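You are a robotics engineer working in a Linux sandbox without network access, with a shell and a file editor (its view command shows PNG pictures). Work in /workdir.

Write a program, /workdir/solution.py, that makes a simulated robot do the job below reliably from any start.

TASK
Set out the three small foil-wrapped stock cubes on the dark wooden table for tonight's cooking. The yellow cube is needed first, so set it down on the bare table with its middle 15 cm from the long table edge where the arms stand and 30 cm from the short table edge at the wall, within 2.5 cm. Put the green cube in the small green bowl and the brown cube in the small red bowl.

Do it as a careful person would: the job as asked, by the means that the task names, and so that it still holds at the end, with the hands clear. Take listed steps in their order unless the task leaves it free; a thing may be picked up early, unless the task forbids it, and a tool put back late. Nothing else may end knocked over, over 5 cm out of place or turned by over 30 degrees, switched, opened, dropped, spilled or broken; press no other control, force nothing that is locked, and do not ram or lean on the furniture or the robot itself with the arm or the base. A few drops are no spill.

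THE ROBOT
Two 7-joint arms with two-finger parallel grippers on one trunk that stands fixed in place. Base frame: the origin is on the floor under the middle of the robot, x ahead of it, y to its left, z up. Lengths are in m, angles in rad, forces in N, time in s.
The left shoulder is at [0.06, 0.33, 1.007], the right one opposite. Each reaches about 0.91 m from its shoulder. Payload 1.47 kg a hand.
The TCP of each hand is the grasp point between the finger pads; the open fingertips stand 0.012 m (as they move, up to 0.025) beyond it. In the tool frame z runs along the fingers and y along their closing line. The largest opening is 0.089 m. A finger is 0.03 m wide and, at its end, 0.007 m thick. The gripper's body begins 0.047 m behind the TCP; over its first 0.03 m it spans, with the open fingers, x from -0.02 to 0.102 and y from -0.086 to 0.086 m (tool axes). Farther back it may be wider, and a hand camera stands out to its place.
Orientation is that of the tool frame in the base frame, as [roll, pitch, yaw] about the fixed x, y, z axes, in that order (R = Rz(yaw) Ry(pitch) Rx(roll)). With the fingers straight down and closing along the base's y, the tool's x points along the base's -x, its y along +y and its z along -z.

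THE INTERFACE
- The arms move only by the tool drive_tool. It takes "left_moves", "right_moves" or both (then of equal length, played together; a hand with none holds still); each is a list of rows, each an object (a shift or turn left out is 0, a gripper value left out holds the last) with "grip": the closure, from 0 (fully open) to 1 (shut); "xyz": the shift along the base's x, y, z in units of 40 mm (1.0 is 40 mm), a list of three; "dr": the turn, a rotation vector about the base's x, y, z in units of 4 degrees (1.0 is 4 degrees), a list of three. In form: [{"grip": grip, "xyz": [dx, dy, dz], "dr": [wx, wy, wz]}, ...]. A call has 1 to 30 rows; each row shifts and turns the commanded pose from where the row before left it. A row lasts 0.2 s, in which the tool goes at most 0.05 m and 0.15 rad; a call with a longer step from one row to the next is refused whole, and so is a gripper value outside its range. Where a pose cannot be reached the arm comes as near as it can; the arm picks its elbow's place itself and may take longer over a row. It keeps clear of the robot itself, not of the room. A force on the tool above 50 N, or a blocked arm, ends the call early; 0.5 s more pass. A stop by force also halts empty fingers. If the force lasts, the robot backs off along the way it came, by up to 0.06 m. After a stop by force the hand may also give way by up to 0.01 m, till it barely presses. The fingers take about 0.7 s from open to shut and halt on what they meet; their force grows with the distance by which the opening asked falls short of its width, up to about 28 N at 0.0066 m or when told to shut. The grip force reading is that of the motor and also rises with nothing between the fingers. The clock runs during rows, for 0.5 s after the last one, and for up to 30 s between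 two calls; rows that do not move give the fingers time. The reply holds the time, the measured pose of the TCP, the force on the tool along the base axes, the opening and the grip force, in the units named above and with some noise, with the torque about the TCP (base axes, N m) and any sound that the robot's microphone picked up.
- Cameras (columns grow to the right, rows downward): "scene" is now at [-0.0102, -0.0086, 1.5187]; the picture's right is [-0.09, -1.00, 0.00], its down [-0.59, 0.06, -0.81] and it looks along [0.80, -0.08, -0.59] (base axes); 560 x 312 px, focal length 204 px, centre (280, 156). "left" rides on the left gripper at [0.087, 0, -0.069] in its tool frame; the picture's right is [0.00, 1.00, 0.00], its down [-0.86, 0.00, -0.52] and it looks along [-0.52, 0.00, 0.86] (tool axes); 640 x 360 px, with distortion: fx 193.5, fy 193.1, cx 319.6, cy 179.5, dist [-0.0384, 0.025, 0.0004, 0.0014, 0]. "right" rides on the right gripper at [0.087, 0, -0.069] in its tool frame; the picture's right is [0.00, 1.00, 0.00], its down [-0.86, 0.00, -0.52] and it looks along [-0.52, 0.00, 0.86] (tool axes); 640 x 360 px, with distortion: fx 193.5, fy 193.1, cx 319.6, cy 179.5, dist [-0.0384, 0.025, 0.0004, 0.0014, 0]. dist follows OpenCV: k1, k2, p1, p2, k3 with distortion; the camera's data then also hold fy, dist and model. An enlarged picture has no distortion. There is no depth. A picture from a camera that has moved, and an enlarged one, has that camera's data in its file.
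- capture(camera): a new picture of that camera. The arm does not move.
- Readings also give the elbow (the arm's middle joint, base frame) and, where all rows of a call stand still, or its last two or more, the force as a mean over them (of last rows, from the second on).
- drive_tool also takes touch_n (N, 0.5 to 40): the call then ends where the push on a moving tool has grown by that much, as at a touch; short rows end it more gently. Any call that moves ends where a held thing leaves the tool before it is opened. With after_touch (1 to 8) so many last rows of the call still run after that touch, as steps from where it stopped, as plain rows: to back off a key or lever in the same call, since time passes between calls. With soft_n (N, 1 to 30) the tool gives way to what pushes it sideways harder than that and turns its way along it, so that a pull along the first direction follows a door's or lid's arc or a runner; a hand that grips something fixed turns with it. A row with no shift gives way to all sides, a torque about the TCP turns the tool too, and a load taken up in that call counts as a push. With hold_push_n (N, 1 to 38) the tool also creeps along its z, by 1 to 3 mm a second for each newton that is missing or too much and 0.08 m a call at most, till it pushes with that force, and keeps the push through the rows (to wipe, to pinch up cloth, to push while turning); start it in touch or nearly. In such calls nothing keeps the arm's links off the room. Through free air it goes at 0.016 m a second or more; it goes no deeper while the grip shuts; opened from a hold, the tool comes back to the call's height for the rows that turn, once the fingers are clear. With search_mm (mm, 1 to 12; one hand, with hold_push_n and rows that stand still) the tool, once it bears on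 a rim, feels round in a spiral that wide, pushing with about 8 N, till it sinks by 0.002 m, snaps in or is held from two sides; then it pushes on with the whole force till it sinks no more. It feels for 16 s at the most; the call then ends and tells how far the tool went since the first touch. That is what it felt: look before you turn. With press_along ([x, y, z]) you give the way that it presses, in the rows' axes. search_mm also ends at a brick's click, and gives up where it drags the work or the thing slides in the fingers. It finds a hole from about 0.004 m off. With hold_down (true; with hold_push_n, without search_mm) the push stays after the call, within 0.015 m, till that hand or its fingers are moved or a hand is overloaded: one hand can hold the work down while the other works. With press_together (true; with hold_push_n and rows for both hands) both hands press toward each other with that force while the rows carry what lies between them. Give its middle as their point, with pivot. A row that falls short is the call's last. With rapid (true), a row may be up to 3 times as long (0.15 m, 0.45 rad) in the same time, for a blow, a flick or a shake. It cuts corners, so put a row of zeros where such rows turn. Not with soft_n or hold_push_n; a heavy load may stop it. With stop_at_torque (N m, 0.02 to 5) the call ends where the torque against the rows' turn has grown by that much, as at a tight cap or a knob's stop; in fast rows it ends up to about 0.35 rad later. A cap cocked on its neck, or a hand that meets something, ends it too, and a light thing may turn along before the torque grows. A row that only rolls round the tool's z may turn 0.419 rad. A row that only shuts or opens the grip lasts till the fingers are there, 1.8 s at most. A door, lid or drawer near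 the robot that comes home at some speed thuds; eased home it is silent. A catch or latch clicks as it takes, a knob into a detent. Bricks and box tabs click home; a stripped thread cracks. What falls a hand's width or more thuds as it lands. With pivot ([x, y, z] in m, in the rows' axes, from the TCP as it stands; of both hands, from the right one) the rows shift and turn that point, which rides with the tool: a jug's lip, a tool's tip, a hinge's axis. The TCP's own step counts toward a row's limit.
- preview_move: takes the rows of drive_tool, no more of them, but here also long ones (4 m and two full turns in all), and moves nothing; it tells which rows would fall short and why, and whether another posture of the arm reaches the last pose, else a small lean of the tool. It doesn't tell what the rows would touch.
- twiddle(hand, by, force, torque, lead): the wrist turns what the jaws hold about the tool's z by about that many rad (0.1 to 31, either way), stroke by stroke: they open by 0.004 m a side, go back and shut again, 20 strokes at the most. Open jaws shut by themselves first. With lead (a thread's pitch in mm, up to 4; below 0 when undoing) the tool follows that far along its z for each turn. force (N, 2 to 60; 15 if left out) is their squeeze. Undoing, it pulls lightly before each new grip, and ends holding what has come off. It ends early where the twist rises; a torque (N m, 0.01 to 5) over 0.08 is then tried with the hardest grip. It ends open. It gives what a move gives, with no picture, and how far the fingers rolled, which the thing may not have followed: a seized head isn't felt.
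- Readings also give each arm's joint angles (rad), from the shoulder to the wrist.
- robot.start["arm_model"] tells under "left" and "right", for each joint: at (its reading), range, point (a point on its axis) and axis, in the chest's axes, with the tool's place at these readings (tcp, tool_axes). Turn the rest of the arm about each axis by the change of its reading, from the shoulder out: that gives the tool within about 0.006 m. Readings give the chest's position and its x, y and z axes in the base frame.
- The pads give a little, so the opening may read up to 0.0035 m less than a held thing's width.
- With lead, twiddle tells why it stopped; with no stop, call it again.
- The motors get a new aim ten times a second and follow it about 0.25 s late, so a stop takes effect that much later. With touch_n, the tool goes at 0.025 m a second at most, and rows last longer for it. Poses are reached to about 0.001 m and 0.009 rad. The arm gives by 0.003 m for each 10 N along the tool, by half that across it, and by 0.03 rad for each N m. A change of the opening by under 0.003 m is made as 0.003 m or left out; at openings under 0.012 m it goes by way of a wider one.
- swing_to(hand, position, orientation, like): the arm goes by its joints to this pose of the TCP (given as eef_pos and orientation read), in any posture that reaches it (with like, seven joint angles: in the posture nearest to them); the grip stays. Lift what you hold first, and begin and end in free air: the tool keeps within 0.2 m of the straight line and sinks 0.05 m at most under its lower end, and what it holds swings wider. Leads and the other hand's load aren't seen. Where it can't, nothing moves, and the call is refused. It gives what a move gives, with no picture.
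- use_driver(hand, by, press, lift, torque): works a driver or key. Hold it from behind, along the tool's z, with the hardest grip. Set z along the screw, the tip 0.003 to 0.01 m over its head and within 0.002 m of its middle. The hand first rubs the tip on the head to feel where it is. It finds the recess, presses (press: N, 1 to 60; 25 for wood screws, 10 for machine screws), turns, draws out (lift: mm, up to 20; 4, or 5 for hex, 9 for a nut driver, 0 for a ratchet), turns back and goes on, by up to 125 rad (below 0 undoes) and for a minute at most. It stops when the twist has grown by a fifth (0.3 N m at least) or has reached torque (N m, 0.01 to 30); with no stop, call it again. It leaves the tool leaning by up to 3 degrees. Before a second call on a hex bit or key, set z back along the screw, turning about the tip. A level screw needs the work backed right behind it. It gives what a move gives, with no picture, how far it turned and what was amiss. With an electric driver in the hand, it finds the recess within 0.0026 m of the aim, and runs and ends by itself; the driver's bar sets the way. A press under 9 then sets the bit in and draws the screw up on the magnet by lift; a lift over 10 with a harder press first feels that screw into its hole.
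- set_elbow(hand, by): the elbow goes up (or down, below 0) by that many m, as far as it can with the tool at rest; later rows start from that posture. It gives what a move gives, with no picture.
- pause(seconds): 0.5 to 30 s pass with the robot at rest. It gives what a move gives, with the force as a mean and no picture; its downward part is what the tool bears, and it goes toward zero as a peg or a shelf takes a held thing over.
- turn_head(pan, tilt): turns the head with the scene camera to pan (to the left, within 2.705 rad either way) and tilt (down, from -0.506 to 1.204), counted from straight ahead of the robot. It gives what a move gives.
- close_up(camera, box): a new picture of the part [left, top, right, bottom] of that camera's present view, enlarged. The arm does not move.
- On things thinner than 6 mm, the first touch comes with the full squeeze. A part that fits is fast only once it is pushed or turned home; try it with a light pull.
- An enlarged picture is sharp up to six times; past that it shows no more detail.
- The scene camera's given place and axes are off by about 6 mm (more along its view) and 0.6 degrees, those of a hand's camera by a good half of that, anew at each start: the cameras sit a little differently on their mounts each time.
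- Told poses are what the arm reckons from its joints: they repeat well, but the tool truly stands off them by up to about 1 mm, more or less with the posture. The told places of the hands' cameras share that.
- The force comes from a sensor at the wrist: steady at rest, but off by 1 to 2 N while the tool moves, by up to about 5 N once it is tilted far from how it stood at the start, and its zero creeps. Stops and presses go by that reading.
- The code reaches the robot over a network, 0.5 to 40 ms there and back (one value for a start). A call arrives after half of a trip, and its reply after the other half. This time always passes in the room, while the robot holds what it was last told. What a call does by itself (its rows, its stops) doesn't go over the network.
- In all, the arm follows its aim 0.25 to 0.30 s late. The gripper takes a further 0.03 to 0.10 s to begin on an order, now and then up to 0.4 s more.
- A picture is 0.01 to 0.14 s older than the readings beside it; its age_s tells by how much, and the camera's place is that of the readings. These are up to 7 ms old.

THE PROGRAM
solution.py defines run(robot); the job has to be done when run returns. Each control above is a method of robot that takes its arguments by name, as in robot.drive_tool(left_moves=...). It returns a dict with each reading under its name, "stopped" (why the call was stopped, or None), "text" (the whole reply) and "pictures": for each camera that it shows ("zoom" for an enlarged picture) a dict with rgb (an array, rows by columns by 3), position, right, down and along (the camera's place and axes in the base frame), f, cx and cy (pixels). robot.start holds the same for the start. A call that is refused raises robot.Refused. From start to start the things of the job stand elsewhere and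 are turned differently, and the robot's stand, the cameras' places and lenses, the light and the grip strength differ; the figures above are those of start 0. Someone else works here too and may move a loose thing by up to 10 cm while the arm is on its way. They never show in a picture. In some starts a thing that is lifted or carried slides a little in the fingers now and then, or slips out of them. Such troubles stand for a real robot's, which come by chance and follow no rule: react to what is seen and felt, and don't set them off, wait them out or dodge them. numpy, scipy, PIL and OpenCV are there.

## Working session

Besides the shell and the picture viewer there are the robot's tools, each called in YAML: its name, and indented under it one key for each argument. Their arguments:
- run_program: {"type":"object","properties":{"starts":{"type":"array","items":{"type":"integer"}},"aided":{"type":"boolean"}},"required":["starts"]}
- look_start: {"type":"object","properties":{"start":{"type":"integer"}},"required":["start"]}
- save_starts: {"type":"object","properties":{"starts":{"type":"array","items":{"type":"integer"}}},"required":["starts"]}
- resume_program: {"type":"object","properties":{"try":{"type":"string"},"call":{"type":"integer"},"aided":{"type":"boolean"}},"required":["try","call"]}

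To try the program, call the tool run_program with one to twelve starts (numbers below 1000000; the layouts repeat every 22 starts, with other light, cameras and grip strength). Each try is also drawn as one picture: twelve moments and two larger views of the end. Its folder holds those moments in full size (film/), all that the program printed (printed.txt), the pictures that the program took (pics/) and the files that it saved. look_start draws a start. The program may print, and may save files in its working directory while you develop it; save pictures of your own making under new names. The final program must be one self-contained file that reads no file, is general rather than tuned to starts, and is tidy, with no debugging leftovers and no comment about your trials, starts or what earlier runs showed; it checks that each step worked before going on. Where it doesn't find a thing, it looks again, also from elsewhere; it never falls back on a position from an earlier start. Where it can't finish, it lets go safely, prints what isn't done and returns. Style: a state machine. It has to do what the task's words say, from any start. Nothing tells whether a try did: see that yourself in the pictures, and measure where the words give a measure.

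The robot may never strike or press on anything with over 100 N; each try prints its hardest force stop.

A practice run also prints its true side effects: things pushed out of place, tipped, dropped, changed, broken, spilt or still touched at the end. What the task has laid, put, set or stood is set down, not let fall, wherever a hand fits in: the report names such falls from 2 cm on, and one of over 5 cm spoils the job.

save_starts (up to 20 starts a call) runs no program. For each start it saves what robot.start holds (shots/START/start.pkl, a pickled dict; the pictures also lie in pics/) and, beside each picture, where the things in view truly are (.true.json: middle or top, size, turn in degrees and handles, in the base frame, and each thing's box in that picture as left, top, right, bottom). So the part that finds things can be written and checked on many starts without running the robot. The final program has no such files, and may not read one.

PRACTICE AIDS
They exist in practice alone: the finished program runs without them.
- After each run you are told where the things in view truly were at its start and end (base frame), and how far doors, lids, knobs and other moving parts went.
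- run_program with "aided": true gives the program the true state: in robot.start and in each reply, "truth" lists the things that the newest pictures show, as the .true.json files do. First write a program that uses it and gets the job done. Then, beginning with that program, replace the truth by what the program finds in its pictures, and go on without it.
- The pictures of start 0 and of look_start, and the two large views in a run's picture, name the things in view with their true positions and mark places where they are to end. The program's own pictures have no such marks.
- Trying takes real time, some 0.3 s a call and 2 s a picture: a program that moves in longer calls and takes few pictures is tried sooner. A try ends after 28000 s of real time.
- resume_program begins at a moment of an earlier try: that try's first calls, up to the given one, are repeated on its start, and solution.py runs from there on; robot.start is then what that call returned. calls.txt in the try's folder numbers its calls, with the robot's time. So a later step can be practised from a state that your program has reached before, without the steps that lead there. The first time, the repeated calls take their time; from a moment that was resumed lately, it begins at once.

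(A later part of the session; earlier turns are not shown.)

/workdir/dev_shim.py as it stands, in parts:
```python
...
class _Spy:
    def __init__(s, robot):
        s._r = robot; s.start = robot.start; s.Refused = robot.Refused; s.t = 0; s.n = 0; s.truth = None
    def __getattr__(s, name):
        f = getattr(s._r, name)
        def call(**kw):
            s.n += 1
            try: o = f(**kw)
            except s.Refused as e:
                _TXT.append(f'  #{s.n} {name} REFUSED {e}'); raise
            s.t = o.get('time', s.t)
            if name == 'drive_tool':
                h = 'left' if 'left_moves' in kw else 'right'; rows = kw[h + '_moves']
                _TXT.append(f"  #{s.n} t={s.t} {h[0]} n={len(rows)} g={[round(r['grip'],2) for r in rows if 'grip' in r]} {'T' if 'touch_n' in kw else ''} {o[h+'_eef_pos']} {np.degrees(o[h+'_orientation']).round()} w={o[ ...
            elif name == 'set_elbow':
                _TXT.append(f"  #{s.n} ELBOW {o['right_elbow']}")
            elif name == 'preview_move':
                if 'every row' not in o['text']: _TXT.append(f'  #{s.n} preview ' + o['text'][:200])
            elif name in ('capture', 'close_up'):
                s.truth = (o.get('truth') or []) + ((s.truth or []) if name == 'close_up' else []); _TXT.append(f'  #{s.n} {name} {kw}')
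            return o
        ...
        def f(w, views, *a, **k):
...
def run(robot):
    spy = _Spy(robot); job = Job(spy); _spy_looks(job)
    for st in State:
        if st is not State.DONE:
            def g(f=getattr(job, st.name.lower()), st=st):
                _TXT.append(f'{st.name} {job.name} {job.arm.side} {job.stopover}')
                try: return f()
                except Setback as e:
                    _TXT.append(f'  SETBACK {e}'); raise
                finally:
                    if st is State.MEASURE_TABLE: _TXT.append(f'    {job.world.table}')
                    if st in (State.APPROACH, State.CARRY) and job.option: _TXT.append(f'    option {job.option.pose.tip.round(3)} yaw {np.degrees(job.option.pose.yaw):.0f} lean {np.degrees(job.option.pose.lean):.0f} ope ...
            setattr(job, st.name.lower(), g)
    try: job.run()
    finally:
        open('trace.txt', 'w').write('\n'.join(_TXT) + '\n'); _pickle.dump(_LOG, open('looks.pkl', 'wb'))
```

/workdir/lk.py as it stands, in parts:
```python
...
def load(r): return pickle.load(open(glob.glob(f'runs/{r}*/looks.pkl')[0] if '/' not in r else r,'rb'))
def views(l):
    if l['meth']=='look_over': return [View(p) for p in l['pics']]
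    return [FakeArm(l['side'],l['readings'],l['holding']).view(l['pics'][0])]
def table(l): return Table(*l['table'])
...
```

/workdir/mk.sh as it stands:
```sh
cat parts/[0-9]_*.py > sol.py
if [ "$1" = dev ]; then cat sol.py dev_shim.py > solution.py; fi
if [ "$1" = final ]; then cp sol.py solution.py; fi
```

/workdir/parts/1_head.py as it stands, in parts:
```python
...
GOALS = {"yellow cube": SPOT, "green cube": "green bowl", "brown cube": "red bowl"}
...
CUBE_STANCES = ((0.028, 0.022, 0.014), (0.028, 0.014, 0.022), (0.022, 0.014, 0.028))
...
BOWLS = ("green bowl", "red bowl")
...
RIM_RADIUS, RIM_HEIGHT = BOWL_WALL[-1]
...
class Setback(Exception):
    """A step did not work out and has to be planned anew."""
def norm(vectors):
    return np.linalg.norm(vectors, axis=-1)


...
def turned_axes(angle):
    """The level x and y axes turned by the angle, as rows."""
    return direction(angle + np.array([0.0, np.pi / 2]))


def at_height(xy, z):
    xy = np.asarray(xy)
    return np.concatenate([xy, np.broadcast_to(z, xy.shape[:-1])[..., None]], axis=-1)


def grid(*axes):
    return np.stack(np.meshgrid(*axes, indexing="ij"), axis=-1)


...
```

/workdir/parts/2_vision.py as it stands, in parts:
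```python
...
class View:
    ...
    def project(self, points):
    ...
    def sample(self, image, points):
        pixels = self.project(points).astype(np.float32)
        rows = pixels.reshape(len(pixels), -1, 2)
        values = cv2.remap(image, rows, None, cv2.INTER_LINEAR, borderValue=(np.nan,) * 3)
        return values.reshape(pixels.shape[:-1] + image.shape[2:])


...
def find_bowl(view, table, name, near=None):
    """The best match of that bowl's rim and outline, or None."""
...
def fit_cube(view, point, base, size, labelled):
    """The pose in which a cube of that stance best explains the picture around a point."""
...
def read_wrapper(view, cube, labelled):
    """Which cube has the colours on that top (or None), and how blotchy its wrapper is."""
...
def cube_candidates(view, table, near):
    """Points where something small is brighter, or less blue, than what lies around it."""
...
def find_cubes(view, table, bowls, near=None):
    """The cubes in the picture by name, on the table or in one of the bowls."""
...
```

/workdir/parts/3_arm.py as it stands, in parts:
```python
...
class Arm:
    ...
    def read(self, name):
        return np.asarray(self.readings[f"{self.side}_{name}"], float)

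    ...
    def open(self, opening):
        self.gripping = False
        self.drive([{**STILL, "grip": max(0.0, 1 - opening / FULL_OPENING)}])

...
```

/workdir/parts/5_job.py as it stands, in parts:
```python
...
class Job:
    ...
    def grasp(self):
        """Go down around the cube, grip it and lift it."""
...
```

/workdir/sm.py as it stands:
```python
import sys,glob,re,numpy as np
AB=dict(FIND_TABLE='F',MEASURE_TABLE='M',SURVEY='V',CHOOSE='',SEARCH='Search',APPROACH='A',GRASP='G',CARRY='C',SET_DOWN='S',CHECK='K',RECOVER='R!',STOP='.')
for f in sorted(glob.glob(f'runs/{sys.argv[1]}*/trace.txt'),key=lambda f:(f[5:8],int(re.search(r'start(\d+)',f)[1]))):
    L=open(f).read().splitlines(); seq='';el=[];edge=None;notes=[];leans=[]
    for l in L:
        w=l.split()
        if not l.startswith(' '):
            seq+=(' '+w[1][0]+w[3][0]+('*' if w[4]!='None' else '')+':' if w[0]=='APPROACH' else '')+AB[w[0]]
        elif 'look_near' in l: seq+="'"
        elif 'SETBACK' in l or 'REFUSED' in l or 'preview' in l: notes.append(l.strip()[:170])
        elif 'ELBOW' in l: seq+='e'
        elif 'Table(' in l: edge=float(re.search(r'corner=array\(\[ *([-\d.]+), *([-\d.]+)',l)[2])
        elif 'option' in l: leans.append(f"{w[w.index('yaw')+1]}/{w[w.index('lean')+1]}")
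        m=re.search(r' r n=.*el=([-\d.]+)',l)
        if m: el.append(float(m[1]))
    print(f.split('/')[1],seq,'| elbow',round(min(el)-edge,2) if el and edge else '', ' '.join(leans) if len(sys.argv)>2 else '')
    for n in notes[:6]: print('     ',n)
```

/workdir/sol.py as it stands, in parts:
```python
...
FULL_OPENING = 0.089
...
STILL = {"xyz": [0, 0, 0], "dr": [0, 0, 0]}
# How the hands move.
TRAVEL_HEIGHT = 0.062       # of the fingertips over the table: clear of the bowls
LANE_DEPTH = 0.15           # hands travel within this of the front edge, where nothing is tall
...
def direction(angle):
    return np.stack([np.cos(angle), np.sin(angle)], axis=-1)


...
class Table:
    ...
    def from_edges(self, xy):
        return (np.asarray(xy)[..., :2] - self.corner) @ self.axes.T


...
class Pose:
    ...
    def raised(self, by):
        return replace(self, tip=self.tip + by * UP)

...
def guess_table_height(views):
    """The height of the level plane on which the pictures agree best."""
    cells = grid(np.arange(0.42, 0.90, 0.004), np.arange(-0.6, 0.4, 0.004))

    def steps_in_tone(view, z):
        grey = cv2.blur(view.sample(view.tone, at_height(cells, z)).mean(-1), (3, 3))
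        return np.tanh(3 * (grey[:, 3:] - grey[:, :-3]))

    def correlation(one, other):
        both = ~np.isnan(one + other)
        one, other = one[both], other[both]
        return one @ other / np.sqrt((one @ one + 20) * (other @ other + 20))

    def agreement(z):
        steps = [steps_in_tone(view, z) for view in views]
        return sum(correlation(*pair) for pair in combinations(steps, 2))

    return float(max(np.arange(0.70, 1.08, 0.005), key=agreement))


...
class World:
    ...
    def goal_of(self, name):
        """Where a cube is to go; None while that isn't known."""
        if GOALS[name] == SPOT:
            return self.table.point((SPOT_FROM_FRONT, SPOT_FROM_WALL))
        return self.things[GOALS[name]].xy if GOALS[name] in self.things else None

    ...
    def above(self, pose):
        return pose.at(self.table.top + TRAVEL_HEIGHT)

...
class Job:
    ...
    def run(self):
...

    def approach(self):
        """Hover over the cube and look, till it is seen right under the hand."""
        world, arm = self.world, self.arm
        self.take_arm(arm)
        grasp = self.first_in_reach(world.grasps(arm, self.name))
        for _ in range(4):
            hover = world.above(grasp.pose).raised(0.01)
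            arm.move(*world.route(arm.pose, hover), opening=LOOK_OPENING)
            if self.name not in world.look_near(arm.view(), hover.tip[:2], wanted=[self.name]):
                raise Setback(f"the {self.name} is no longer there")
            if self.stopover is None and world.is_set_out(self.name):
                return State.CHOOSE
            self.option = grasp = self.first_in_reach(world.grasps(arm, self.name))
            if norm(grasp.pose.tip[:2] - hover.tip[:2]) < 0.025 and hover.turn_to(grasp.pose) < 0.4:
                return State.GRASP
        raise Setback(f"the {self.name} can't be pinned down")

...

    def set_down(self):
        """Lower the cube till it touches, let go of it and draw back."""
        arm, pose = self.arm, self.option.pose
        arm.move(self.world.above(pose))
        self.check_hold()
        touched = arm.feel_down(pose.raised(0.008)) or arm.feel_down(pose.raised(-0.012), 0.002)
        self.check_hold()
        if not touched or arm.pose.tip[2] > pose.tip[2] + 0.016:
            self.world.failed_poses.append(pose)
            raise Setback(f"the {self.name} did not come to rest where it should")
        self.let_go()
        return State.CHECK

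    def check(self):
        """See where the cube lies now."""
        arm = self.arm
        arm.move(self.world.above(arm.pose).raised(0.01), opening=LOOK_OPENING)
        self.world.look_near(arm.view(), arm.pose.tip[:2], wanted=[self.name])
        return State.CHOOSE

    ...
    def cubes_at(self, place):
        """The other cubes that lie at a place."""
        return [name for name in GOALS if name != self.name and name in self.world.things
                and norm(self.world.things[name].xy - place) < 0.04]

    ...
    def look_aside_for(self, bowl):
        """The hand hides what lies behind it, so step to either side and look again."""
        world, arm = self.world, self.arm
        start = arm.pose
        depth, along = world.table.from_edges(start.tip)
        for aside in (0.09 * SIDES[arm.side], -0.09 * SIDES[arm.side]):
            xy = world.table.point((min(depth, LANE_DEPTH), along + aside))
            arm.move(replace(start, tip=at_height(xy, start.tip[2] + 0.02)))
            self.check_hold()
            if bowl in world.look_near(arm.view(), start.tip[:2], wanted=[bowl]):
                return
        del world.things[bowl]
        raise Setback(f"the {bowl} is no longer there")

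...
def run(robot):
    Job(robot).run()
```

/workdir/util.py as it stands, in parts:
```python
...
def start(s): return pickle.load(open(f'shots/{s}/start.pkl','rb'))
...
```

```bash
cd /workdir && sed -i 's/(\[-\\d.\]+), \*/([-\\d.]+) *, */' sm.py && python3 sm.py 015 v | tail -5; cat > t2.py <<'E'
from lk import *
from PIL import Image
L=load('015_start219')
for l in L:
    if l['n']==57:
        v=views(l)[0]; T=table(l); near=l['args'][0][0]
        im=l['pics'][0]['rgb'].copy()
        for p in cube_candidates(v,T,near):
            cv2.circle(im,tuple(int(a) for a in v.project(p)),3,(255,0,255),-1)
            if norm(p[:2]-near)<0.04:
                for size,lab in [(CUBE_STANCES[0], True)] + [(size, False) for size in CUBE_STANCES]:
                    c=fit_cube(v,p,T.top,size,lab); print(c,read_wrapper(v,c,lab))
        m=np.isnan(v.rgb[...,0]); im[m]=(im[m]*0.6).astype(np.uint8)
        Image.fromarray(im).resize((1280,720)).save('pics/e6.png')
E
python3 t2.py
```

```text
015_start216 FMV yr:A'GC'SK' gr:A'GC'SK' bl:A'GC'SK'V. | elbow 0.14 116/0 120/0 120/0 120/0 -116/0 -195/10
015_start217 FMV yr:A'GC'SK' gr:A'GC'SK' bl:A'GC'SK'V. | elbow 0.21 80/0 75/0 122/0 120/0 -76/0 -180/17
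015_start218 FMV yr:A'GC'SK' gr:A'GC'SK' bl:A'GC'SK'V. | elbow 0.13 80/0 75/0 152/0 150/0 -98/0 -150/10
015_start219 FMV yr:A'GC'SK' gl:A'GC'SK' bl:A'R!V bl:A'GC'SK'V. | elbow 0.11 70/0 75/0 -74/0 -75/0 -75/0 6/0 0/0
      SETBACK the brown cube is no longer there
Thing(xy=array([0.576, 0.207]), base=np.float64(0.9104000020741387), score=0.4944211112260818, yaw=np.float64(0.10500000000000001), size=(0.028, 0.022, 0.014), seen_close=False) (None, 0.0)
Thing(xy=array([0.577, 0.202]), base=np.float64(0.9104000020741387), score=0.2714697712659836, yaw=np.float64(0.10500000000000001), size=(0.028, 0.022, 0.014), seen_close=False) (None, 0.0)
Thing(xy=array([0.578, 0.202]), base=np.float64(0.9104000020741387), score=0.20005985510349272, yaw=np.float64(0.13943951023931955), size=(0.028, 0.014, 0.022), seen_close=False) (None, 0.0)
Thing(xy=array([0.578, 0.198]), base=np.float64(0.9104000020741387), score=0.27612378519773484, yaw=np.float64(0.10500000000000001), size=(0.022, 0.014, 0.028), seen_close=False) (None, 0.0)
```

View /workdir/pics/e6.png

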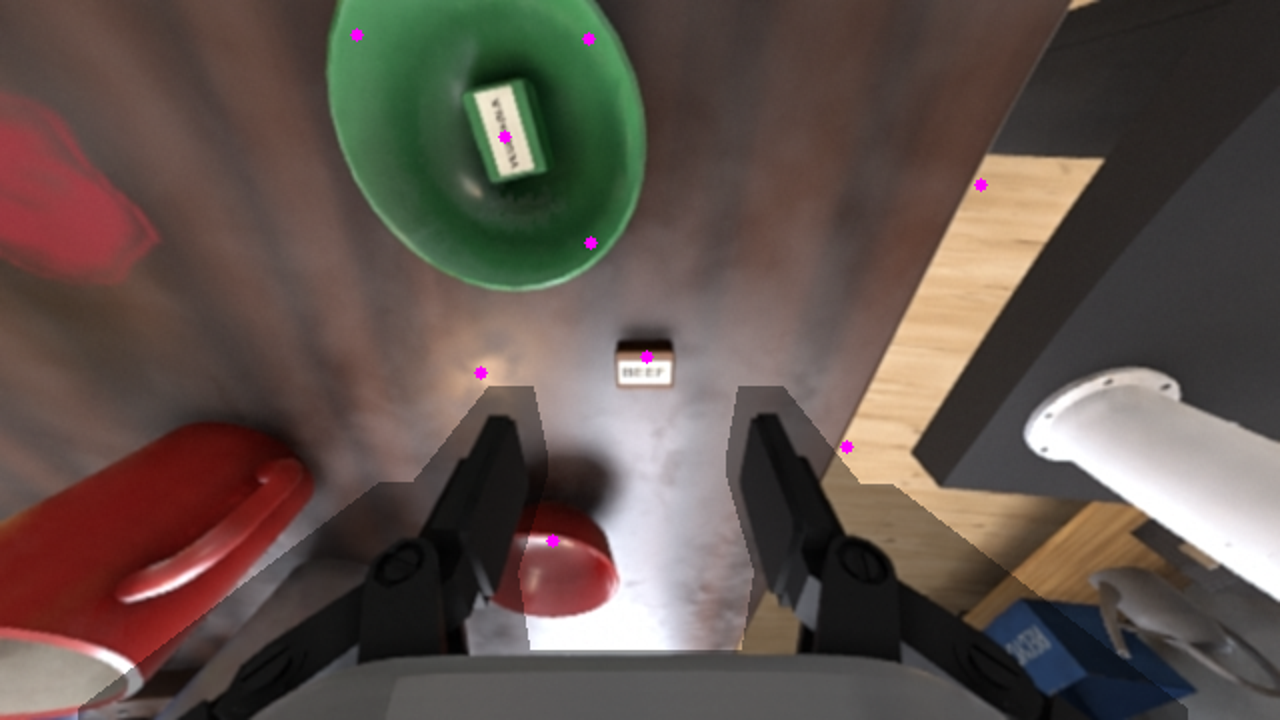

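```bash
cd /workdir && cat > vt5.py <<'E'
# scores of labelled-shape fits that have no name, true cubes vs others (needs positions from named finds)
from lk import *
import multiprocessing as mp
def one(f):
    out=[]; L=load(f)
    for l in L:
        if l['meth']!='look_near': continue
        T=table(l); near=l['args'][0][0]; v=views(l)[0]
        for p in cube_candidates(v,T,near):
            c=fit_cube(v,p,T.top,CUBE_STANCES[0],True); name,b=read_wrapper(v,c,True)
            offsets = grid(*[np.linspace(-0.4, 0.4, 9)] * 2) * c.size[:2]
            tones = v.sample(v.tone, at_height(c.xy + offsets @ turned_axes(c.yaw), c.base + c.size[2]))
            r,g,bl=np.median(tones[:,[0,-1]].reshape(-1,3),axis=0)
            out.append((f[5:18],l['n'],name,c.score,norm(c.xy-near),np.hypot(g-bl,r-g),np.degrees(np.arctan2(g-bl,r-g)),np.percentile(tones[1:-1, 3:6, 2], 70)-bl,b))
    return out
if __name__=='__main__':
    cv2.setNumThreads(1)
    R=sum(mp.Pool(2).map(one,sorted(glob.glob('runs/0*/looks.pkl'))),[])
    U=sorted([r for r in R if r[2] is None],key=lambda r:-r[3])
    for r in U[:14]: print(r[:3],np.array(r[3:]))
    for n in GOALS:
        S=np.array([r[3:] for r in R if r[2]==n and r[3]>0.45]); print(n,len(S)); print(np.percentile(S[:,[0,2,3,4]],[0,2,50,98,100],axis=0).T)
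E
time python3 vt5.py
```

```text
('014_start200/', 16, None) [0.706 0.144   nan   nan   nan 0.   ]
('014_start201/', 24, None) [0.603 0.165   nan   nan   nan 0.   ]
('014_start204/', 36, None) [0.591 0.167   nan   nan   nan 0.   ]
('009_start6/lo', 33, None) [0.583 0.179   nan   nan   nan 0.   ]
('015_start212/', 36, None) [ 0.563  0.194  0.192 23.524  0.526  0.   ]
('009_start3/lo', 36, None) [ 0.543  0.22   0.181 28.536  0.497  0.   ]
('014_start201/', 44, None) [ 0.523  0.186  0.248 17.995  0.554  0.069]
('014_start204/', 27, None) [0.515 0.164   nan   nan   nan 0.   ]
('013_start109/', 54, None) [ 0.496  0.117  0.16  34.467  0.504  0.   ]
('015_start219/', 57, None) [ 0.494  0.013  0.207 28.362  0.558  0.   ]
('009_start4/lo', 16, None) [0.481 0.197   nan   nan   nan 0.   ]
('015_start211/', 16, None) [0.437 0.081   nan   nan   nan 0.   ]
('014_start206/', 40, None) [ 0.435  0.17   0.205 32.5    0.41   0.   ]
('014_start204/', 16, None) [0.414 0.051   nan   nan   nan 0.   ]
yellow cube 129
[[ 0.515  0.622  0.847  0.914  0.927]
 [ 0.423  0.581  0.893  1.105  1.15 ]
 [71.195 74.793 78.45  81.758 82.214]
 [ 0.427  0.642  0.948  1.134  1.198]]
green cube 98
[[  0.576   0.603   0.801   0.907   0.913]
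 [  0.325   0.388   0.566   0.676   0.707]
 [128.113 129.023 137.667 143.674 144.245]
 [  0.548   0.627   0.837   0.905   0.919]]
brown cube 112
[[ 0.491  0.511  0.707  0.863  0.893]
 [ 0.225  0.24   0.369  0.462  0.473]
 [22.737 24.158 33.875 41.844 43.298]
 [ 0.539  0.547  0.755  0.945  1.002]]
real	0m48.686s
user	1m33.507s
sys	0m0.418s
```

```bash
cd /workdir && cat > ed.py <<'E'
def sub(f,a,b):
    f={'1':'parts/1_head.py','2':'parts/2_vision.py','3':'parts/3_arm.py','4':'parts/4_plan.py','5':'parts/5_job.py'}.get(f,f)
    s=open(f).read(); assert s.count(a)==1,(f,a,s.count(a)); open(f,'w').write(s.replace(a,b))
E
python3 - <<'E'
from ed import sub
sub('2','''    if label_shows != labelled or np.hypot(green - blue, red - green) < 0.22:
''','''    least_colour = 0.12 if labelled else 0.22       # glare washes the foil's colour out
    if label_shows != labelled or np.hypot(green - blue, red - green) < least_colour:
''')
sub('1','"brown cube": (20, 60)','"brown cube": (15, 60)')
sub('5','''                raise Setback(f"the {self.name} is no longer there")
            if self.stopover''','''                world.failed_poses.append(grasp.pose)
                raise Setback(f"the {self.name} is not to be seen where it was")
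            if self.stopover''')
E
sh mk.sh dev
cat > vt6.py <<'E'
# all named finds with low scores
from lk import *
import multiprocessing as mp
def one(f):
    out=[]; L=load(f); sol.CUBE_SCORE=0.10
    for l in L:
        T=table(l); near=l['args'][0][0] if l['meth']=='look_near' else None
        for v in views(l):
            B=[b for b in (find_bowl(v,T,n,near) for n in BOWLS) if b]
            for n,c in sol.find_cubes(v,T,B,near).items():
                out.append((f[5:18],l['n'],l['meth'],n,c.score,c.xy,c.size[2],0 if near is None else norm(c.xy-near),min([norm(c.xy-b.xy) for b in B],default=1),l['holding']))
    return out
if __name__=='__main__':
    cv2.setNumThreads(1)
    R=sum(mp.Pool(2).map(one,sorted(glob.glob(sys.argv[1]))),[]); pickle.dump(R,open('R6.pkl','wb'))
    F=[r for r in R if not any(q[0]==r[0] and q[3]==r[3] and q[4]>0.6 and norm(q[5]-r[5])<0.03 for q in R)]
    print(len(R),'false',len(F))
    for r in sorted(F,key=lambda r:-r[4])[:22]: print(r[:4],'%.2f'%r[4],r[5],r[6],'near %.3f bowl %.3f'%r[7:9],r[9])
E
time python3 vt6.py 'runs/01[345]*/looks.pkl'
```

```text
603 false 66
('014_start202/', 81, 'look_over', 'brown cube') 0.45 [0.726 0.103] 0.014 near 0.000 bowl 0.005 False
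('014_start202/', 76, 'look_near', 'brown cube') 0.42 [0.733 0.109] 0.014 near 0.005 bowl 0.003 False
('014_start202/', 81, 'look_over', 'brown cube') 0.40 [0.727 0.103] 0.014 near 0.000 bowl 0.004 False
('013_start10/l', 66, 'look_near', 'brown cube') 0.37 [ 0.462 -0.108] 0.014 near 0.179 bowl 0.185 True
('015_start219/', 33, 'look_near', 'brown cube') 0.36 [ 0.457 -0.082] 0.014 near 0.157 bowl 1.000 False
('013_start131/', 33, 'look_near', 'brown cube') 0.36 [ 0.46  -0.082] 0.014 near 0.155 bowl 1.000 False
('013_start109/', 33, 'look_near', 'brown cube') 0.35 [ 0.457 -0.084] 0.014 near 0.159 bowl 1.000 False
('015_start211/', 24, 'look_near', 'yellow cube') 0.30 [ 0.46  -0.114] 0.014 near 0.168 bowl 1.000 True
('013_start112/', 56, 'look_near', 'brown cube') 0.30 [ 0.456 -0.066] 0.014 near 0.153 bowl 0.172 False
('014_start205/', 16, 'look_near', 'brown cube') 0.29 [0.454 0.099] 0.014 near 0.156 bowl 1.000 False
('015_start219/', 24, 'look_near', 'brown cube') 0.29 [ 0.47 -0.08] 0.022 near 0.147 bowl 1.000 True
('013_start109/', 24, 'look_near', 'brown cube') 0.28 [ 0.47  -0.084] 0.022 near 0.146 bowl 1.000 True
('013_start131/', 24, 'look_near', 'brown cube') 0.27 [ 0.473 -0.082] 0.022 near 0.144 bowl 1.000 True
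('014_start200/', 24, 'look_near', 'brown cube') 0.23 [ 0.466 -0.106] 0.022 near 0.134 bowl 1.000 True
('014_start200/', 33, 'look_near', 'brown cube') 0.23 [ 0.454 -0.009] 0.014 near 0.196 bowl 0.164 False
('015_start209/', 36, 'look_near', 'brown cube') 0.23 [ 0.446 -0.203] 0.014 near 0.071 bowl 1.000 False
('015_start211/', 53, 'look_near', 'brown cube') 0.23 [ 0.468 -0.013] 0.014 near 0.151 bowl 0.154 False
('014_start206/', 16, 'look_near', 'brown cube') 0.21 [0.504 0.042] 0.014 near 0.193 bowl 0.333 False
('013_start112/', 68, 'look_near', 'brown cube') 0.21 [0.457 0.254] 0.022 near 0.174 bowl 0.172 True
('013_start131/', 54, 'look_near', 'yellow cube') 0.19 [0.738 0.033] 0.022 near 0.135 bowl 0.137 False
('014_start203/', 59, 'look_near', 'yellow cube') 0.19 [0.445 0.136] 0.014 near 0.180 bowl 0.382 False
('013_start112/', 33, 'look_near', 'brown cube') 0.19 [ 0.47  -0.014] 0.028 near 0.179 bowl 0.150 False
real	4m41.890s
user	8m29.862s
sys	0m0.567s
```

```bash
cd /workdir && python3 - <<'E'
from ed import sub
sub('1','TRAVEL_HEIGHT = 0.062       # of the fingertips over the table: clear of the bowls','TRAVEL_HEIGHT = 0.052       # of the fingertips over the table: low, but clear of the bowls\nLOOK_RISE = 0.02            # an empty hand looks from that much higher')
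sub('5','hover = world.above(grasp.pose).raised(0.01)','hover = world.above(grasp.pose).raised(LOOK_RISE)')
sub('5','self.world.above(arm.pose).raised(0.01), opening','self.world.above(arm.pose).raised(LOOK_RISE), opening')
sub('5','at_height(xy, start.tip[2] + 0.02)','at_height(xy, start.tip[2])')
sub('dev_shim.py','''            s.n += 1
''','''            s.n += 1
            if name == 'drive_tool' and s.hook: s.hook(kw)
''')
sub('dev_shim.py','s.truth = None\n','s.truth = None; s.hook = None\n')
sub('dev_shim.py','''    try: job.run()
''','''    if '_faults' in globals(): _faults(job, spy)
    try: job.run()
''')
E
cat > faults.py <<'E'

# ---- fault injection (development only)
def _faults(job, spy):
    rng = np.random.default_rng(int(np.asarray(spy.start['pictures']['scene']['rgb']).astype(np.int64).sum()))
    plan = {n: str(rng.choice([k for k in KINDS if n != 'yellow cube' or not k.startswith('bowl')])) for n in GOALS}
    print('FAULTS', {k[0]: v for k, v in plan.items()})
    goals = dict(GOALS)
    def due(*kinds):
        k = plan.get(job.name)
        if k in kinds:
            del plan[job.name]; _TXT.append(f'  FAULT {k}'); return k
    def shift(xy, lo, hi, name, room):
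        w = job.world
        for _ in range(300):
            d = rng.uniform(lo, hi) * direction(rng.uniform(0, 7)); p = xy + d
            if 0.025 < w.table.from_edges(p)[0] < 0.27 and w.clutter.query(p)[0] > room + 0.02 and all(norm(p - t.xy) > room + (0.045 if n in BOWLS else 0.02) for n, t in w.things.items() if n != name):
                _TXT.append(f'  FAULT shift {d.round(3)}'); return d
        return np.zeros(2)
    def slip(kw):
        rows = kw.get('left_moves') or kw.get('right_moves')
        if len(rows) < 4 or not job.arm.holding: return
        k = int(rng.integers(0, len(rows) - 2)); spy.hook = None
        rows[k] = {**rows[k], 'grip': 1 - (job.arm.opening + 0.008) / FULL_OPENING}
        rows[k + 2:] = [{**STILL, 'grip': rows[k]['grip']}] + [{**STILL, 'grip': 1.0}] * 3
    def wrap(state, before):
        f = getattr(job, state)
        def g(): before(); return f()
        setattr(job, state, g)
    def b_approach():
        if due('cube_early'):
            t = job.world.things[job.name]; t.xy = t.xy + shift(t.xy, 0.04, 0.10, job.name, 0.02)
    def b_grasp():
        if due('cube_late'):
            p = job.option.pose; job.option = replace(job.option, pose=replace(p, tip=p.tip + np.append(shift(p.tip[:2], 0.012, 0.05, job.name, 0.035), 0)))
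        if due('slip_lift'): spy.hook = slip
    def b_carry():
        if due('slip_carry'): spy.hook = slip
        if due('bowl_early'):
            t = job.world.things[GOALS[job.name]]; t.xy = t.xy + shift(t.xy, 0.04, 0.10, GOALS[job.name], 0.045)
        if due('wrong_bowl'):
            GOALS[job.name] = min([b for b in BOWLS if b != goals[job.name]], key=lambda b: norm(job.world.things[b].xy - job.arm.shoulder[:2]))
            if job.cubes_at(job.world.goal_of(job.name)): GOALS.update(goals)
    def b_down():
        if due('bowl_late'):
            p = job.option.pose; job.option = replace(job.option, pose=replace(p, tip=p.tip + np.append(shift(p.tip[:2], 0.03, 0.09, GOALS[job.name], 0.035), 0)))
    def b_choose(): GOALS.update(goals)
    wrap('approach', b_approach); wrap('grasp', b_grasp); wrap('carry', b_carry); wrap('set_down', b_down); wrap('choose', b_choose); wrap('recover', b_choose)
E
cat >> mk.sh <<'E'
if [ "$1" = fault ]; then (cat sol.py dev_shim.py faults.py; echo "KINDS = '$2'.split()") > solution.py; fi
E
sed -i "s/elif 'SETBACK' in l or/elif 'FAULT' in l or 'SETBACK' in l or/; s/notes\[:6\]/notes[:12]/" sm.py
sh mk.sh fault "cube_early cube_late bowl_early slip_carry slip_lift"; python3 -c "import solution"
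```

```text
(no output)
```

run_program:
  starts: [0,1,2,3,4,5]
  aided: true

```text
start 0: the program ran to its end; ended at 188 s after 146 calls; force stops 0; side effects: none; picture: runs/016_start0/film.png
truly, at the start (base frame, m): chicken stock cube middle [0.499, -0.077, 0.917], turned 94.0 degrees; edge of the table top [0.59, -0.25, 0.91], turned 180.0 degrees; vegetable stock cube middle [0.517, -0.262, 0.917], turned -17.0 degrees; bowl top [0.629, -0.009, 0.916], turned -83.0 degrees; beef stock cube middle [0.468, 0.032, 0.917], turned -34.0 degrees; bowl top [0.53, 0.21, 0.916], turned -125.0 degrees; prep bowl middle [0.53, 0.21, 0.931], turned -125.0 degrees; prep bowl middle [0.629, -0.009, 0.931], turned -83.0 degrees
truly, at the end (base frame, m): chicken stock cube middle [0.602, -0.249, 0.917], turned 90.0 degrees; edge of the table top [0.59, -0.25, 0.91], turned 180.0 degrees; vegetable stock cube middle [0.624, -0.009, 0.923], turned -15.0 degrees; bowl top [0.627, -0.01, 0.916], turned -82.0 degrees; beef stock cube middle [0.532, 0.209, 0.923], turned -32.0 degrees; bowl top [0.53, 0.21, 0.916], turned -125.0 degrees; prep bowl middle [0.53, 0.21, 0.931], turned -125.0 degrees; orange half middle [0.85, -0.463, 0.932], turned -180.0 degrees; orange half middle [0.85, -0.398, 0.932], turned -180.0 degrees; fruit plate middle [0.85, -0.43, 0.918], turned -154.0 degrees; dark roast coffee pod middle [0.74, 0.46, 0.932], turned 180.0 degrees; sponge middle [0.77, -0.1, 0.926]
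truly, parts that move: twine drawer slides from 0 (shut) to 98 (open) mm: 0 at the start, 0 to 0 on the way, 0 at the end
FAULTS {'y': 'cube_late', 'g': 'slip_carry', 'b': 'cube_late'}
GRASP: the fingers met something on their way to the yellow cube
CARRY: the right arm fell short
CARRY: the place for the brown cube can't be pinned down
Done: the yellow cube is on its spot.
Done: the green cube is in the green bowl.
Done: the brown cube is in the red bowl.

start 1: the program ran to its end; ended at 158 s after 116 calls; force stops 0; side effects: none; picture: runs/016_start1/film.png
truly, at the start (base frame, m): chicken stock cube middle [0.489, -0.046, 0.917], turned -1.0 degrees; edge of the table top [0.59, -0.25, 0.91], turned 180.0 degrees; vegetable stock cube middle [0.49, -0.126, 0.917], turned 159.0 degrees; bowl top [0.653, -0.102, 0.916], turned 124.0 degrees; beef stock cube middle [0.622, 0.024, 0.917], turned 171.0 degrees; bowl top [0.614, 0.257, 0.916], turned -121.0 degrees; prep bowl middle [0.614, 0.257, 0.931], turned -121.0 degrees; prep bowl middle [0.653, -0.102, 0.931], turned 124.0 degrees
truly, at the end (base frame, m): chicken stock cube middle [0.605, -0.25, 0.917], turned 0.0 degrees; edge of the table top [0.59, -0.25, 0.91], turned 180.0 degrees; bowl top [0.651, -0.099, 0.916], turned 122.0 degrees; beef stock cube middle [0.607, 0.255, 0.923], turned -164.0 degrees; bowl top [0.611, 0.257, 0.916], turned -120.0 degrees; orange half middle [0.85, -0.463, 0.932], turned -180.0 degrees; orange half middle [0.85, -0.398, 0.932], turned -180.0 degrees; fruit plate middle [0.85, -0.43, 0.918], turned -154.0 degrees; prep bowl middle [0.611, 0.257, 0.931], turned -120.0 degrees; prep bowl middle [0.651, -0.099, 0.931], turned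 122.0 degrees; dark roast coffee pod middle [0.74, 0.46, 0.932], turned 180.0 degrees; sponge middle [0.77, -0.1, 0.926]
truly, parts that move: twine drawer slides from 0 (shut) to 98 (open) mm: 0 at the start, 0 to 0 on the way, 0 at the end
FAULTS {'y': 'slip_carry', 'g': 'cube_late', 'b': 'cube_early'}
CARRY: the right arm fell short
GRASP: the fingers missed the green cube
APPROACH: the brown cube is not to be seen where it was
Done: the yellow cube is on its spot.
Done: the green cube is in the green bowl.
Done: the brown cube is in the red bowl.

start 2: the program ran to its end; ended at 163 s after 118 calls; force stops 0; side effects: none; picture: runs/016_start2/film.png
truly, at the start (base frame, m): chicken stock cube middle [0.464, 0.128, 0.917], turned 71.0 degrees; edge of the table top [0.59, -0.15, 0.91], turned 180.0 degrees; vegetable stock cube middle [0.478, -0.081, 0.917], turned -105.0 degrees; bowl top [0.624, -0.017, 0.916], turned -88.0 degrees; beef stock cube middle [0.583, 0.186, 0.917], turned -74.0 degrees; bowl top [0.573, 0.392, 0.916], turned -21.0 degrees; prep bowl middle [0.624, -0.017, 0.931], turned -88.0 degrees; prep bowl middle [0.573, 0.392, 0.931], turned -21.0 degrees
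truly, at the end (base frame, m): chicken stock cube middle [0.603, -0.15, 0.917], turned 60.0 degrees; edge of the table top [0.59, -0.15, 0.91], turned 180.0 degrees; vegetable stock cube middle [0.623, -0.025, 0.923], turned -162.0 degrees; bowl top [0.623, -0.022, 0.916], turned -84.0 degrees; beef stock cube middle [0.58, 0.384, 0.923], turned -72.0 degrees; bowl top [0.577, 0.389, 0.916], turned -17.0 degrees; prep bowl middle [0.577, 0.389, 0.931], turned -17.0 degrees; orange half middle [0.85, -0.363, 0.932], turned -180.0 degrees; orange half middle [0.85, -0.298, 0.932], turned -180.0 degrees; fruit plate middle [0.85, -0.33, 0.918], turned -154.0 degrees; prep bowl middle [0.623, -0.022, 0.931], turned -84.0 degrees; sponge middle [0.77, 0.0, 0.926]
FAULTS {'y': 'slip_lift', 'g': 'slip_lift', 'b': 'cube_early'}
CARRY: the right arm fell short
CARRY: the right arm fell short
APPROACH: the brown cube is not to be seen where it was
Done: the yellow cube is on its spot.
Done: the green cube is in the green bowl.
Done: the brown cube is in the red bowl.

start 3: the program ran to its end; ended at 149 s after 114 calls; force stops 0; side effects: none; picture: runs/016_start3/film.png
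truly, at the start (base frame, m): chicken stock cube middle [0.538, -0.056, 0.917], turned 93.0 degrees; edge of the table top [0.59, -0.25, 0.91], turned -180.0 degrees; vegetable stock cube middle [0.468, -0.14, 0.917], turned 165.0 degrees; bowl top [0.629, -0.144, 0.916], turned -80.0 degrees; beef stock cube middle [0.558, 0.051, 0.917], turned 94.0 degrees; bowl top [0.539, 0.191, 0.916], turned -142.0 degrees; prep bowl middle [0.539, 0.191, 0.931], turned -142.0 degrees; prep bowl middle [0.629, -0.144, 0.931], turned -80.0 degrees
truly, at the end (base frame, m): chicken stock cube middle [0.603, -0.251, 0.917], turned 90.0 degrees; edge of the table top [0.59, -0.25, 0.91], turned -180.0 degrees; vegetable stock cube middle [0.623, -0.141, 0.923], turned 165.0 degrees; bowl top [0.628, -0.142, 0.916], turned -81.0 degrees; beef stock cube middle [0.544, 0.185, 0.923], turned 93.0 degrees; bowl top [0.542, 0.189, 0.916], turned -137.0 degrees; prep bowl middle [0.628, -0.142, 0.931], turned -81.0 degrees; orange half middle [0.85, -0.463, 0.932], turned -180.0 degrees; orange half middle [0.85, -0.397, 0.932], turned -180.0 degrees; fruit plate middle [0.85, -0.43, 0.918], turned -154.0 degrees; prep bowl middle [0.542, 0.189, 0.931], turned -137.0 degrees; dark roast coffee pod middle [0.74, 0.46, 0.932], turned 180.0 degrees
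FAULTS {'y': 'slip_lift', 'g': 'cube_early', 'b': 'slip_lift'}
CARRY: the right arm fell short
CARRY: the brown cube slipped out of the fingers
Done: the yellow cube is on its spot.
Done: the green cube is in the green bowl.
Done: the brown cube is in the red bowl.

start 4: the program ran to its end; ended at 135 s after 96 calls; force stops 0; side effects: none; picture: runs/016_start4/film.png
truly, at the start (base frame, m): chicken stock cube middle [0.538, -0.027, 0.917], turned 166.0 degrees; edge of the table top [0.64, -0.2, 0.91], turned 180.0 degrees; vegetable stock cube middle [0.562, -0.108, 0.917], turned 78.0 degrees; bowl top [0.721, -0.163, 0.916], turned -89.0 degrees; beef stock cube middle [0.735, -0.003, 0.917], turned 29.0 degrees; prep bowl middle [0.721, -0.163, 0.931], turned -89.0 degrees; prep bowl middle [0.736, 0.092, 0.931], turned -14.0 degrees
truly, at the end (base frame, m): chicken stock cube middle [0.651, -0.199, 0.917], turned 120.0 degrees; edge of the table top [0.64, -0.2, 0.91], turned 180.0 degrees; vegetable stock cube middle [0.721, -0.164, 0.923], turned 165.0 degrees; bowl top [0.721, -0.163, 0.916], turned -89.0 degrees; beef stock cube middle [0.729, 0.097, 0.923], turned 45.0 degrees; bowl top [0.735, 0.092, 0.916], turned -14.0 degrees; prep bowl middle [0.721, -0.163, 0.931], turned -89.0 degrees; orange half middle [0.9, -0.413, 0.932], turned -180.0 degrees; orange half middle [0.9, -0.348, 0.932], turned -180.0 degrees; fruit plate middle [0.9, -0.38, 0.918], turned -154.0 degrees; sponge middle [0.82, -0.05, 0.926]
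FAULTS {'y': 'cube_early', 'g': 'bowl_early', 'b': 'bowl_early'}
APPROACH: the yellow cube is not to be seen where it was
Done: the yellow cube is on its spot.
Done: the green cube is in the green bowl.
Done: the brown cube is in the red bowl.

start 5: the program ran to its end; ended at 201 s after 147 calls; force stops 0; side effects: none; picture: runs/016_start5/film.png
truly, at the start (base frame, m): chicken stock cube middle [0.605, 0.06, 0.917], turned -48.0 degrees; edge of the table top [0.59, -0.15, 0.91], turned -180.0 degrees; vegetable stock cube middle [0.573, -0.052, 0.917], turned -5.0 degrees; bowl top [0.662, -0.057, 0.916], turned -72.0 degrees; beef stock cube middle [0.601, 0.222, 0.917], turned -92.0 degrees; bowl top [0.501, 0.315, 0.916], turned -6.0 degrees; prep bowl middle [0.501, 0.315, 0.931], turned -6.0 degrees; prep bowl middle [0.662, -0.057, 0.931], turned -72.0 degrees
truly, at the end (base frame, m): chicken stock cube middle [0.603, -0.148, 0.917], turned -45.0 degrees; edge of the table top [0.59, -0.15, 0.91], turned -180.0 degrees; vegetable stock cube middle [0.663, -0.06, 0.923], turned 0.0 degrees; bowl top [0.666, -0.059, 0.916], turned -79.0 degrees; beef stock cube middle [0.492, 0.312, 0.923], turned -107.0 degrees; bowl top [0.497, 0.314, 0.916], turned -9.0 degrees; prep bowl middle [0.497, 0.314, 0.931], turned -9.0 degrees; prep bowl middle [0.666, -0.059, 0.931], turned -79.0 degrees; orange half middle [0.85, -0.363, 0.932], turned -180.0 degrees; orange half middle [0.85, -0.297, 0.932], turned -180.0 degrees; fruit plate middle [0.85, -0.33, 0.918], turned -154.0 degrees; sponge middle [0.77, 0.0, 0.926]
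FAULTS {'y': 'slip_carry', 'g': 'bowl_early', 'b': 'slip_carry'}
CARRY: the right arm fell short
GRASP: the fingers met something on their way to the yellow cube
APPROACH: the yellow cube is not to be seen where it was
APPROACH: the yellow cube is not to be seen where it was
CARRY: the left arm fell short
Done: the yellow cube is on its spot.
Done: the green cube is in the green bowl.
Done: the brown cube is in the red bowl.
```

```bash
cd /workdir && python3 sm.py 016 | grep -v '^  '; grep -A32 'FAULT shift' runs/016_start0/trace.txt | tail -34 | cut -c1-190 | grep -v capture; echo; grep -A40 -m1 'FAULT slip' runs/016_start5/trace.txt | cut -c1-210 | grep -v -e capture -e close_up
```

```text
016_start0 FMV yr:A'GR!V yr:A'GC'SK' gr:A'GCR!V gr:A'GC'SK' bl:A'GC''''''''R!C'SK' bl:A'GC'SK'V. | elbow 0.18 
016_start1 FMV yr:A'GCR!V yr:A'GC'SK' gr:A'GR!V gr:A'GC'SK' bl:A'R!V bl:A'GC'SK'V. | elbow 0.18 
016_start2 FMV yr:A'GCR!V yr:A'GC'SK' gr:A'GCR!V gl:A'GC'SK' bl:A'R!V bl:A'GC'SK'V. | elbow 0.11 
016_start3 FMV yr:A'GCR!V yr:A'GC'SK' gr:A''GC'SK' bl:A'GCR!V bl:A'GC'SK'V. | elbow 0.19 
016_start4 FMV yr:A'R!V yr:A'GC'SK' gr:A'GC''SK' bl:A'GC''SK'V. | elbow 0.18 
016_start5 FMV yr:A'GCR!V yr:A'GR!V yr:A'R!V yr:A'R!V yr:A'GC'SK' gr:A'GC''''SK' bl:A'GCR!V bl:A'GC'SK'V. | elbow 0.1 
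--
  FAULT shift [ 0.02  -0.007]
GRASP brown cube left None
  #86 t=121.5 l n=2 g=[0.48]  [0.484, 0.0291, 0.9878] [-180.   -0.  -34.] w=0.046 F=[-0.7, -0.2, -0.1] el=0.28  
  #87 t=124.0 l n=10 g=[] T [0.4841, 0.0277, 0.9387] [-180.   -0.  -34.] w=0.046 F=[-0.4, 0.0, 0.1] el=0.28  
  #88 t=125.2 l n=1 g=[1.0]  [0.4841, 0.0276, 0.9388] [-180.   -0.  -34.] w=0.022 F=[-0.3, 0.2, 0.3] el=0.28  
  #89 t=126.4 l n=3 g=[]  [0.4836, 0.0278, 0.9876] [-180.   -0.  -34.] w=0.022 F=[-0.4, 0.1, -0.3] el=0.28  
CARRY brown cube left None
  #91 t=128.9 l n=9 g=[]  [0.5472, 0.2026, 0.9879] [-180.   -0.  -30.] w=0.022 F=[-0.5, 0.1, -0.1] el=0.31  
    look_near 0.6s: 
  #93 t=131.1 l n=5 g=[]  [0.5479, 0.2922, 0.987] [-180.    0.  -30.] w=0.022 F=[-0.3, 0.2, 0.1] el=0.33  
    look_near 1.4s: rb [0.526 0.213] s=0.60 e=5
  #96 t=134.4 l n=6 g=[]  [0.5442, 0.2018, 0.9876] [-180.    0.  -30.] w=0.022 F=[-0.5, 0.5, -0.4] el=0.31  
    look_near 0.5s: 
  #98 t=136.4 l n=5 g=[]  [0.5452, 0.2925, 0.9875] [-180.    0.  -30.] w=0.022 F=[-0.4, 0.1, 0.0] el=0.33  
    look_near 1.3s: rb [0.526 0.213] s=0.60 e=5
  #101 t=139.7 l n=6 g=[]  [0.5453, 0.2012, 0.9876] [-180.    0.  -30.] w=0.022 F=[-0.4, 0.2, -0.3] el=0.31  
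    look_near 0.4s: 
  #103 t=141.7 l n=5 g=[]  [0.546, 0.2916, 0.9873] [-180.    0.  -30.] w=0.022 F=[-0.4, 0.1, -0.4] el=0.33  
    look_near 1.4s: rb [0.526 0.213] s=0.59 e=5
  #106 t=145.1 l n=6 g=[]  [0.5444, 0.2023, 0.9875] [180.  -0. -30.] w=0.022 F=[-0.7, 0.5, -0.2] el=0.31  
    look_near 0.5s: 
  #108 t=147.2 l n=5 g=[]  [0.5456, 0.2923, 0.9882] [-180.    0.  -30.] w=0.022 F=[-0.3, -0.1, -0.1] el=0.33  
    look_near 1.5s: rb [0.527 0.213] s=0.61 e=4
  SETBACK the place for the brown cube can't be pinned down
    option [0.545 0.202 0.919] yaw -30 lean 0 open 0.027 cost 8.01

  FAULT slip_carry
CARRY yellow cube right None
  #23 t=36.8 r n=11 g=[0.66, 0.66, 1.0, 1.0, 1.0]  [0.6014, -0.0923, 0.9895] [180.  10. 134.] w=0.0 F=[0.3, 0.2, -0.5] el=-0.25  
  SETBACK the right arm fell short
    option [ 0.604 -0.148  0.916] yaw 135 lean 10 open 0.027 cost 0.23
RECOVER yellow cube right None
  #24 t=37.9 r n=1 g=[0.61]  [0.6014, -0.0923, 0.9895] [180.  10. 134.] w=0.0348 F=[0.4, 0.3, -0.4] el=-0.25  
SURVEY yellow cube right None
  #25 t=40.4 r n=9 g=[]  [0.5113, -0.346, 1.0445] [-180.   -0.  134.] w=0.0348 F=[0.3, 0.2, -0.1] el=-0.34  
    look_over 3.8s: gb [ 0.659 -0.05 ] s=0.65 e=7; rb [0.501 0.317] s=0.66 e=2; yc [ 0.61  -0.026] s=0.73 h=14 e=7; gc [ 0.572 -0.045] s=0.83 h=14 e=7; bc [0.601 0.227] s=0.69 h=14 e=5
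CHOOSE yellow cube right None
APPROACH yellow cube right None
  #31 t=49.0 r n=11 g=[0.21]  [0.6087, -0.0242, 1.0096] [-180.   10.  130.] w=0.0701 F=[0.3, 0.2, 0.0] el=-0.22  
    look_near 1.3s: gb [ 0.662 -0.054] s=0.56 e=3; yc [ 0.61  -0.029] s=0.84 h=14 e=3; gc [ 0.571 -0.049] s=0.81 h=14 e=4
    option [ 0.613 -0.033  0.917] yaw 130 lean 17 open 0.046 cost 6.78
GRASP yellow cube right None
  #34 t=51.6 r n=3 g=[0.48]  [0.6085, -0.0268, 0.9904] [180.  17. 130.] w=0.046 F=[0.4, 0.5, -0.2] el=-0.21  
  #35 t=53.4 r n=10 g=[] T [0.6082, -0.0264, 0.9695] [180.  17. 130.] w=0.046 F=[0.2, 0.4, 1.1] el=-0.21 stopped in row 6 (right hand): the force on the tool changed by as much as was asked; the  
  SETBACK the fingers met something on their way to the yellow cube
RECOVER yellow cube right None
SURVEY yellow cube right None
  #36 t=56.2 r n=11 g=[]  [0.511, -0.3468, 1.045] [-180.   -0.  130.] w=0.046 F=[0.1, -0.2, -0.3] el=-0.34  
    look_over 3.8s: gb [ 0.662 -0.054] s=0.56 e=3; rb [0.501 0.313] s=0.68 e=2; yc [ 0.61  -0.029] s=0.84 h=14 e=3; gc [ 0.571 -0.049] s=0.81 h=14 e=4; bc [0.601 0.224] s=0.69 h=14 e=2
CHOOSE yellow cube right None
APPROACH yellow cube right None
  #42 t=65.0 r n=15 g=[0.21]  [0.5607, -0.1757, 1.0269] [-180.    5.   37.] w=0.0701 F=[0.4, 0.1, 0.1] el=-0.29  
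  #43 t=68.4 r n=14 g=[]  [0.6062, -0.0235, 1.01] [-180.   10.  -50.] w=0.0701 F=[0.4, -0.4, -0.5] el=-0.22  
    look_near 1.6s: gb [ 0.664 -0.063] s=0.75 e=6; gc [ 0.575 -0.055] s=0.84 h=14 e=4
  SETBACK the yellow cube is not to be seen where it was
    option [ 0.613 -0.033  0.917] yaw 130 lean 17 open 0.046 cost 6.78
RECOVER yellow cube right None
SURVEY yellow cube right None
  #45 t=72.8 r n=11 g=[]  [0.5104, -0.3465, 1.0448] [180.   0. -50.] w=0.0701 F=[0.5, 0.1, -0.2] el=-0.35  
```

```bash
cd /workdir && cat > t3.py <<'E'
from lk import *
from PIL import Image
ims=[]
def show(run,n,name=None):
    for l in load(run):
        if l['n']==n and l['meth']=='look_near':
            v=views(l)[0]; T=table(l); near=l['args'][0][0]
            im=l['pics'][0]['rgb'].copy(); m=np.isnan(v.rgb[...,0]); im[m]=(im[m]*0.6).astype(np.uint8)
            sol.BOWL_SCORE=0
            if name:
                b=sol.find_bowl(v,T,name,near); print(b)
                if b: cv2.polylines(im,[v.project(at_height(b.xy+RIM_RADIUS*direction(np.linspace(0,6.28,60)),T.top+RIM_HEIGHT)).astype(np.int32)],True,(0,255,255),1)
            ims.append(im)
for a in sys.argv[1:]:
    r,n,*nm=a.split(','); show(r,int(n),*nm)
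while len(ims)%2: ims.append(ims[0]*0)
Image.fromarray(np.vstack([np.hstack(ims[i:i+2]) for i in range(0,len(ims),2)])).save('pics/e6.png')
E
grep -n 'capture.*right' runs/016_start5/trace.txt | sed -n 3,6p; python3 t3.py "016_start0,92,red bowl" 016_start5,32 016_start5,44 016_start5,53
```

```text
45:  #32 capture {'camera': 'right'}
63:  #44 capture {'camera': 'right'}
77:  #52 capture {'camera': 'right'}
92:  #61 capture {'camera': 'right'}
None
```

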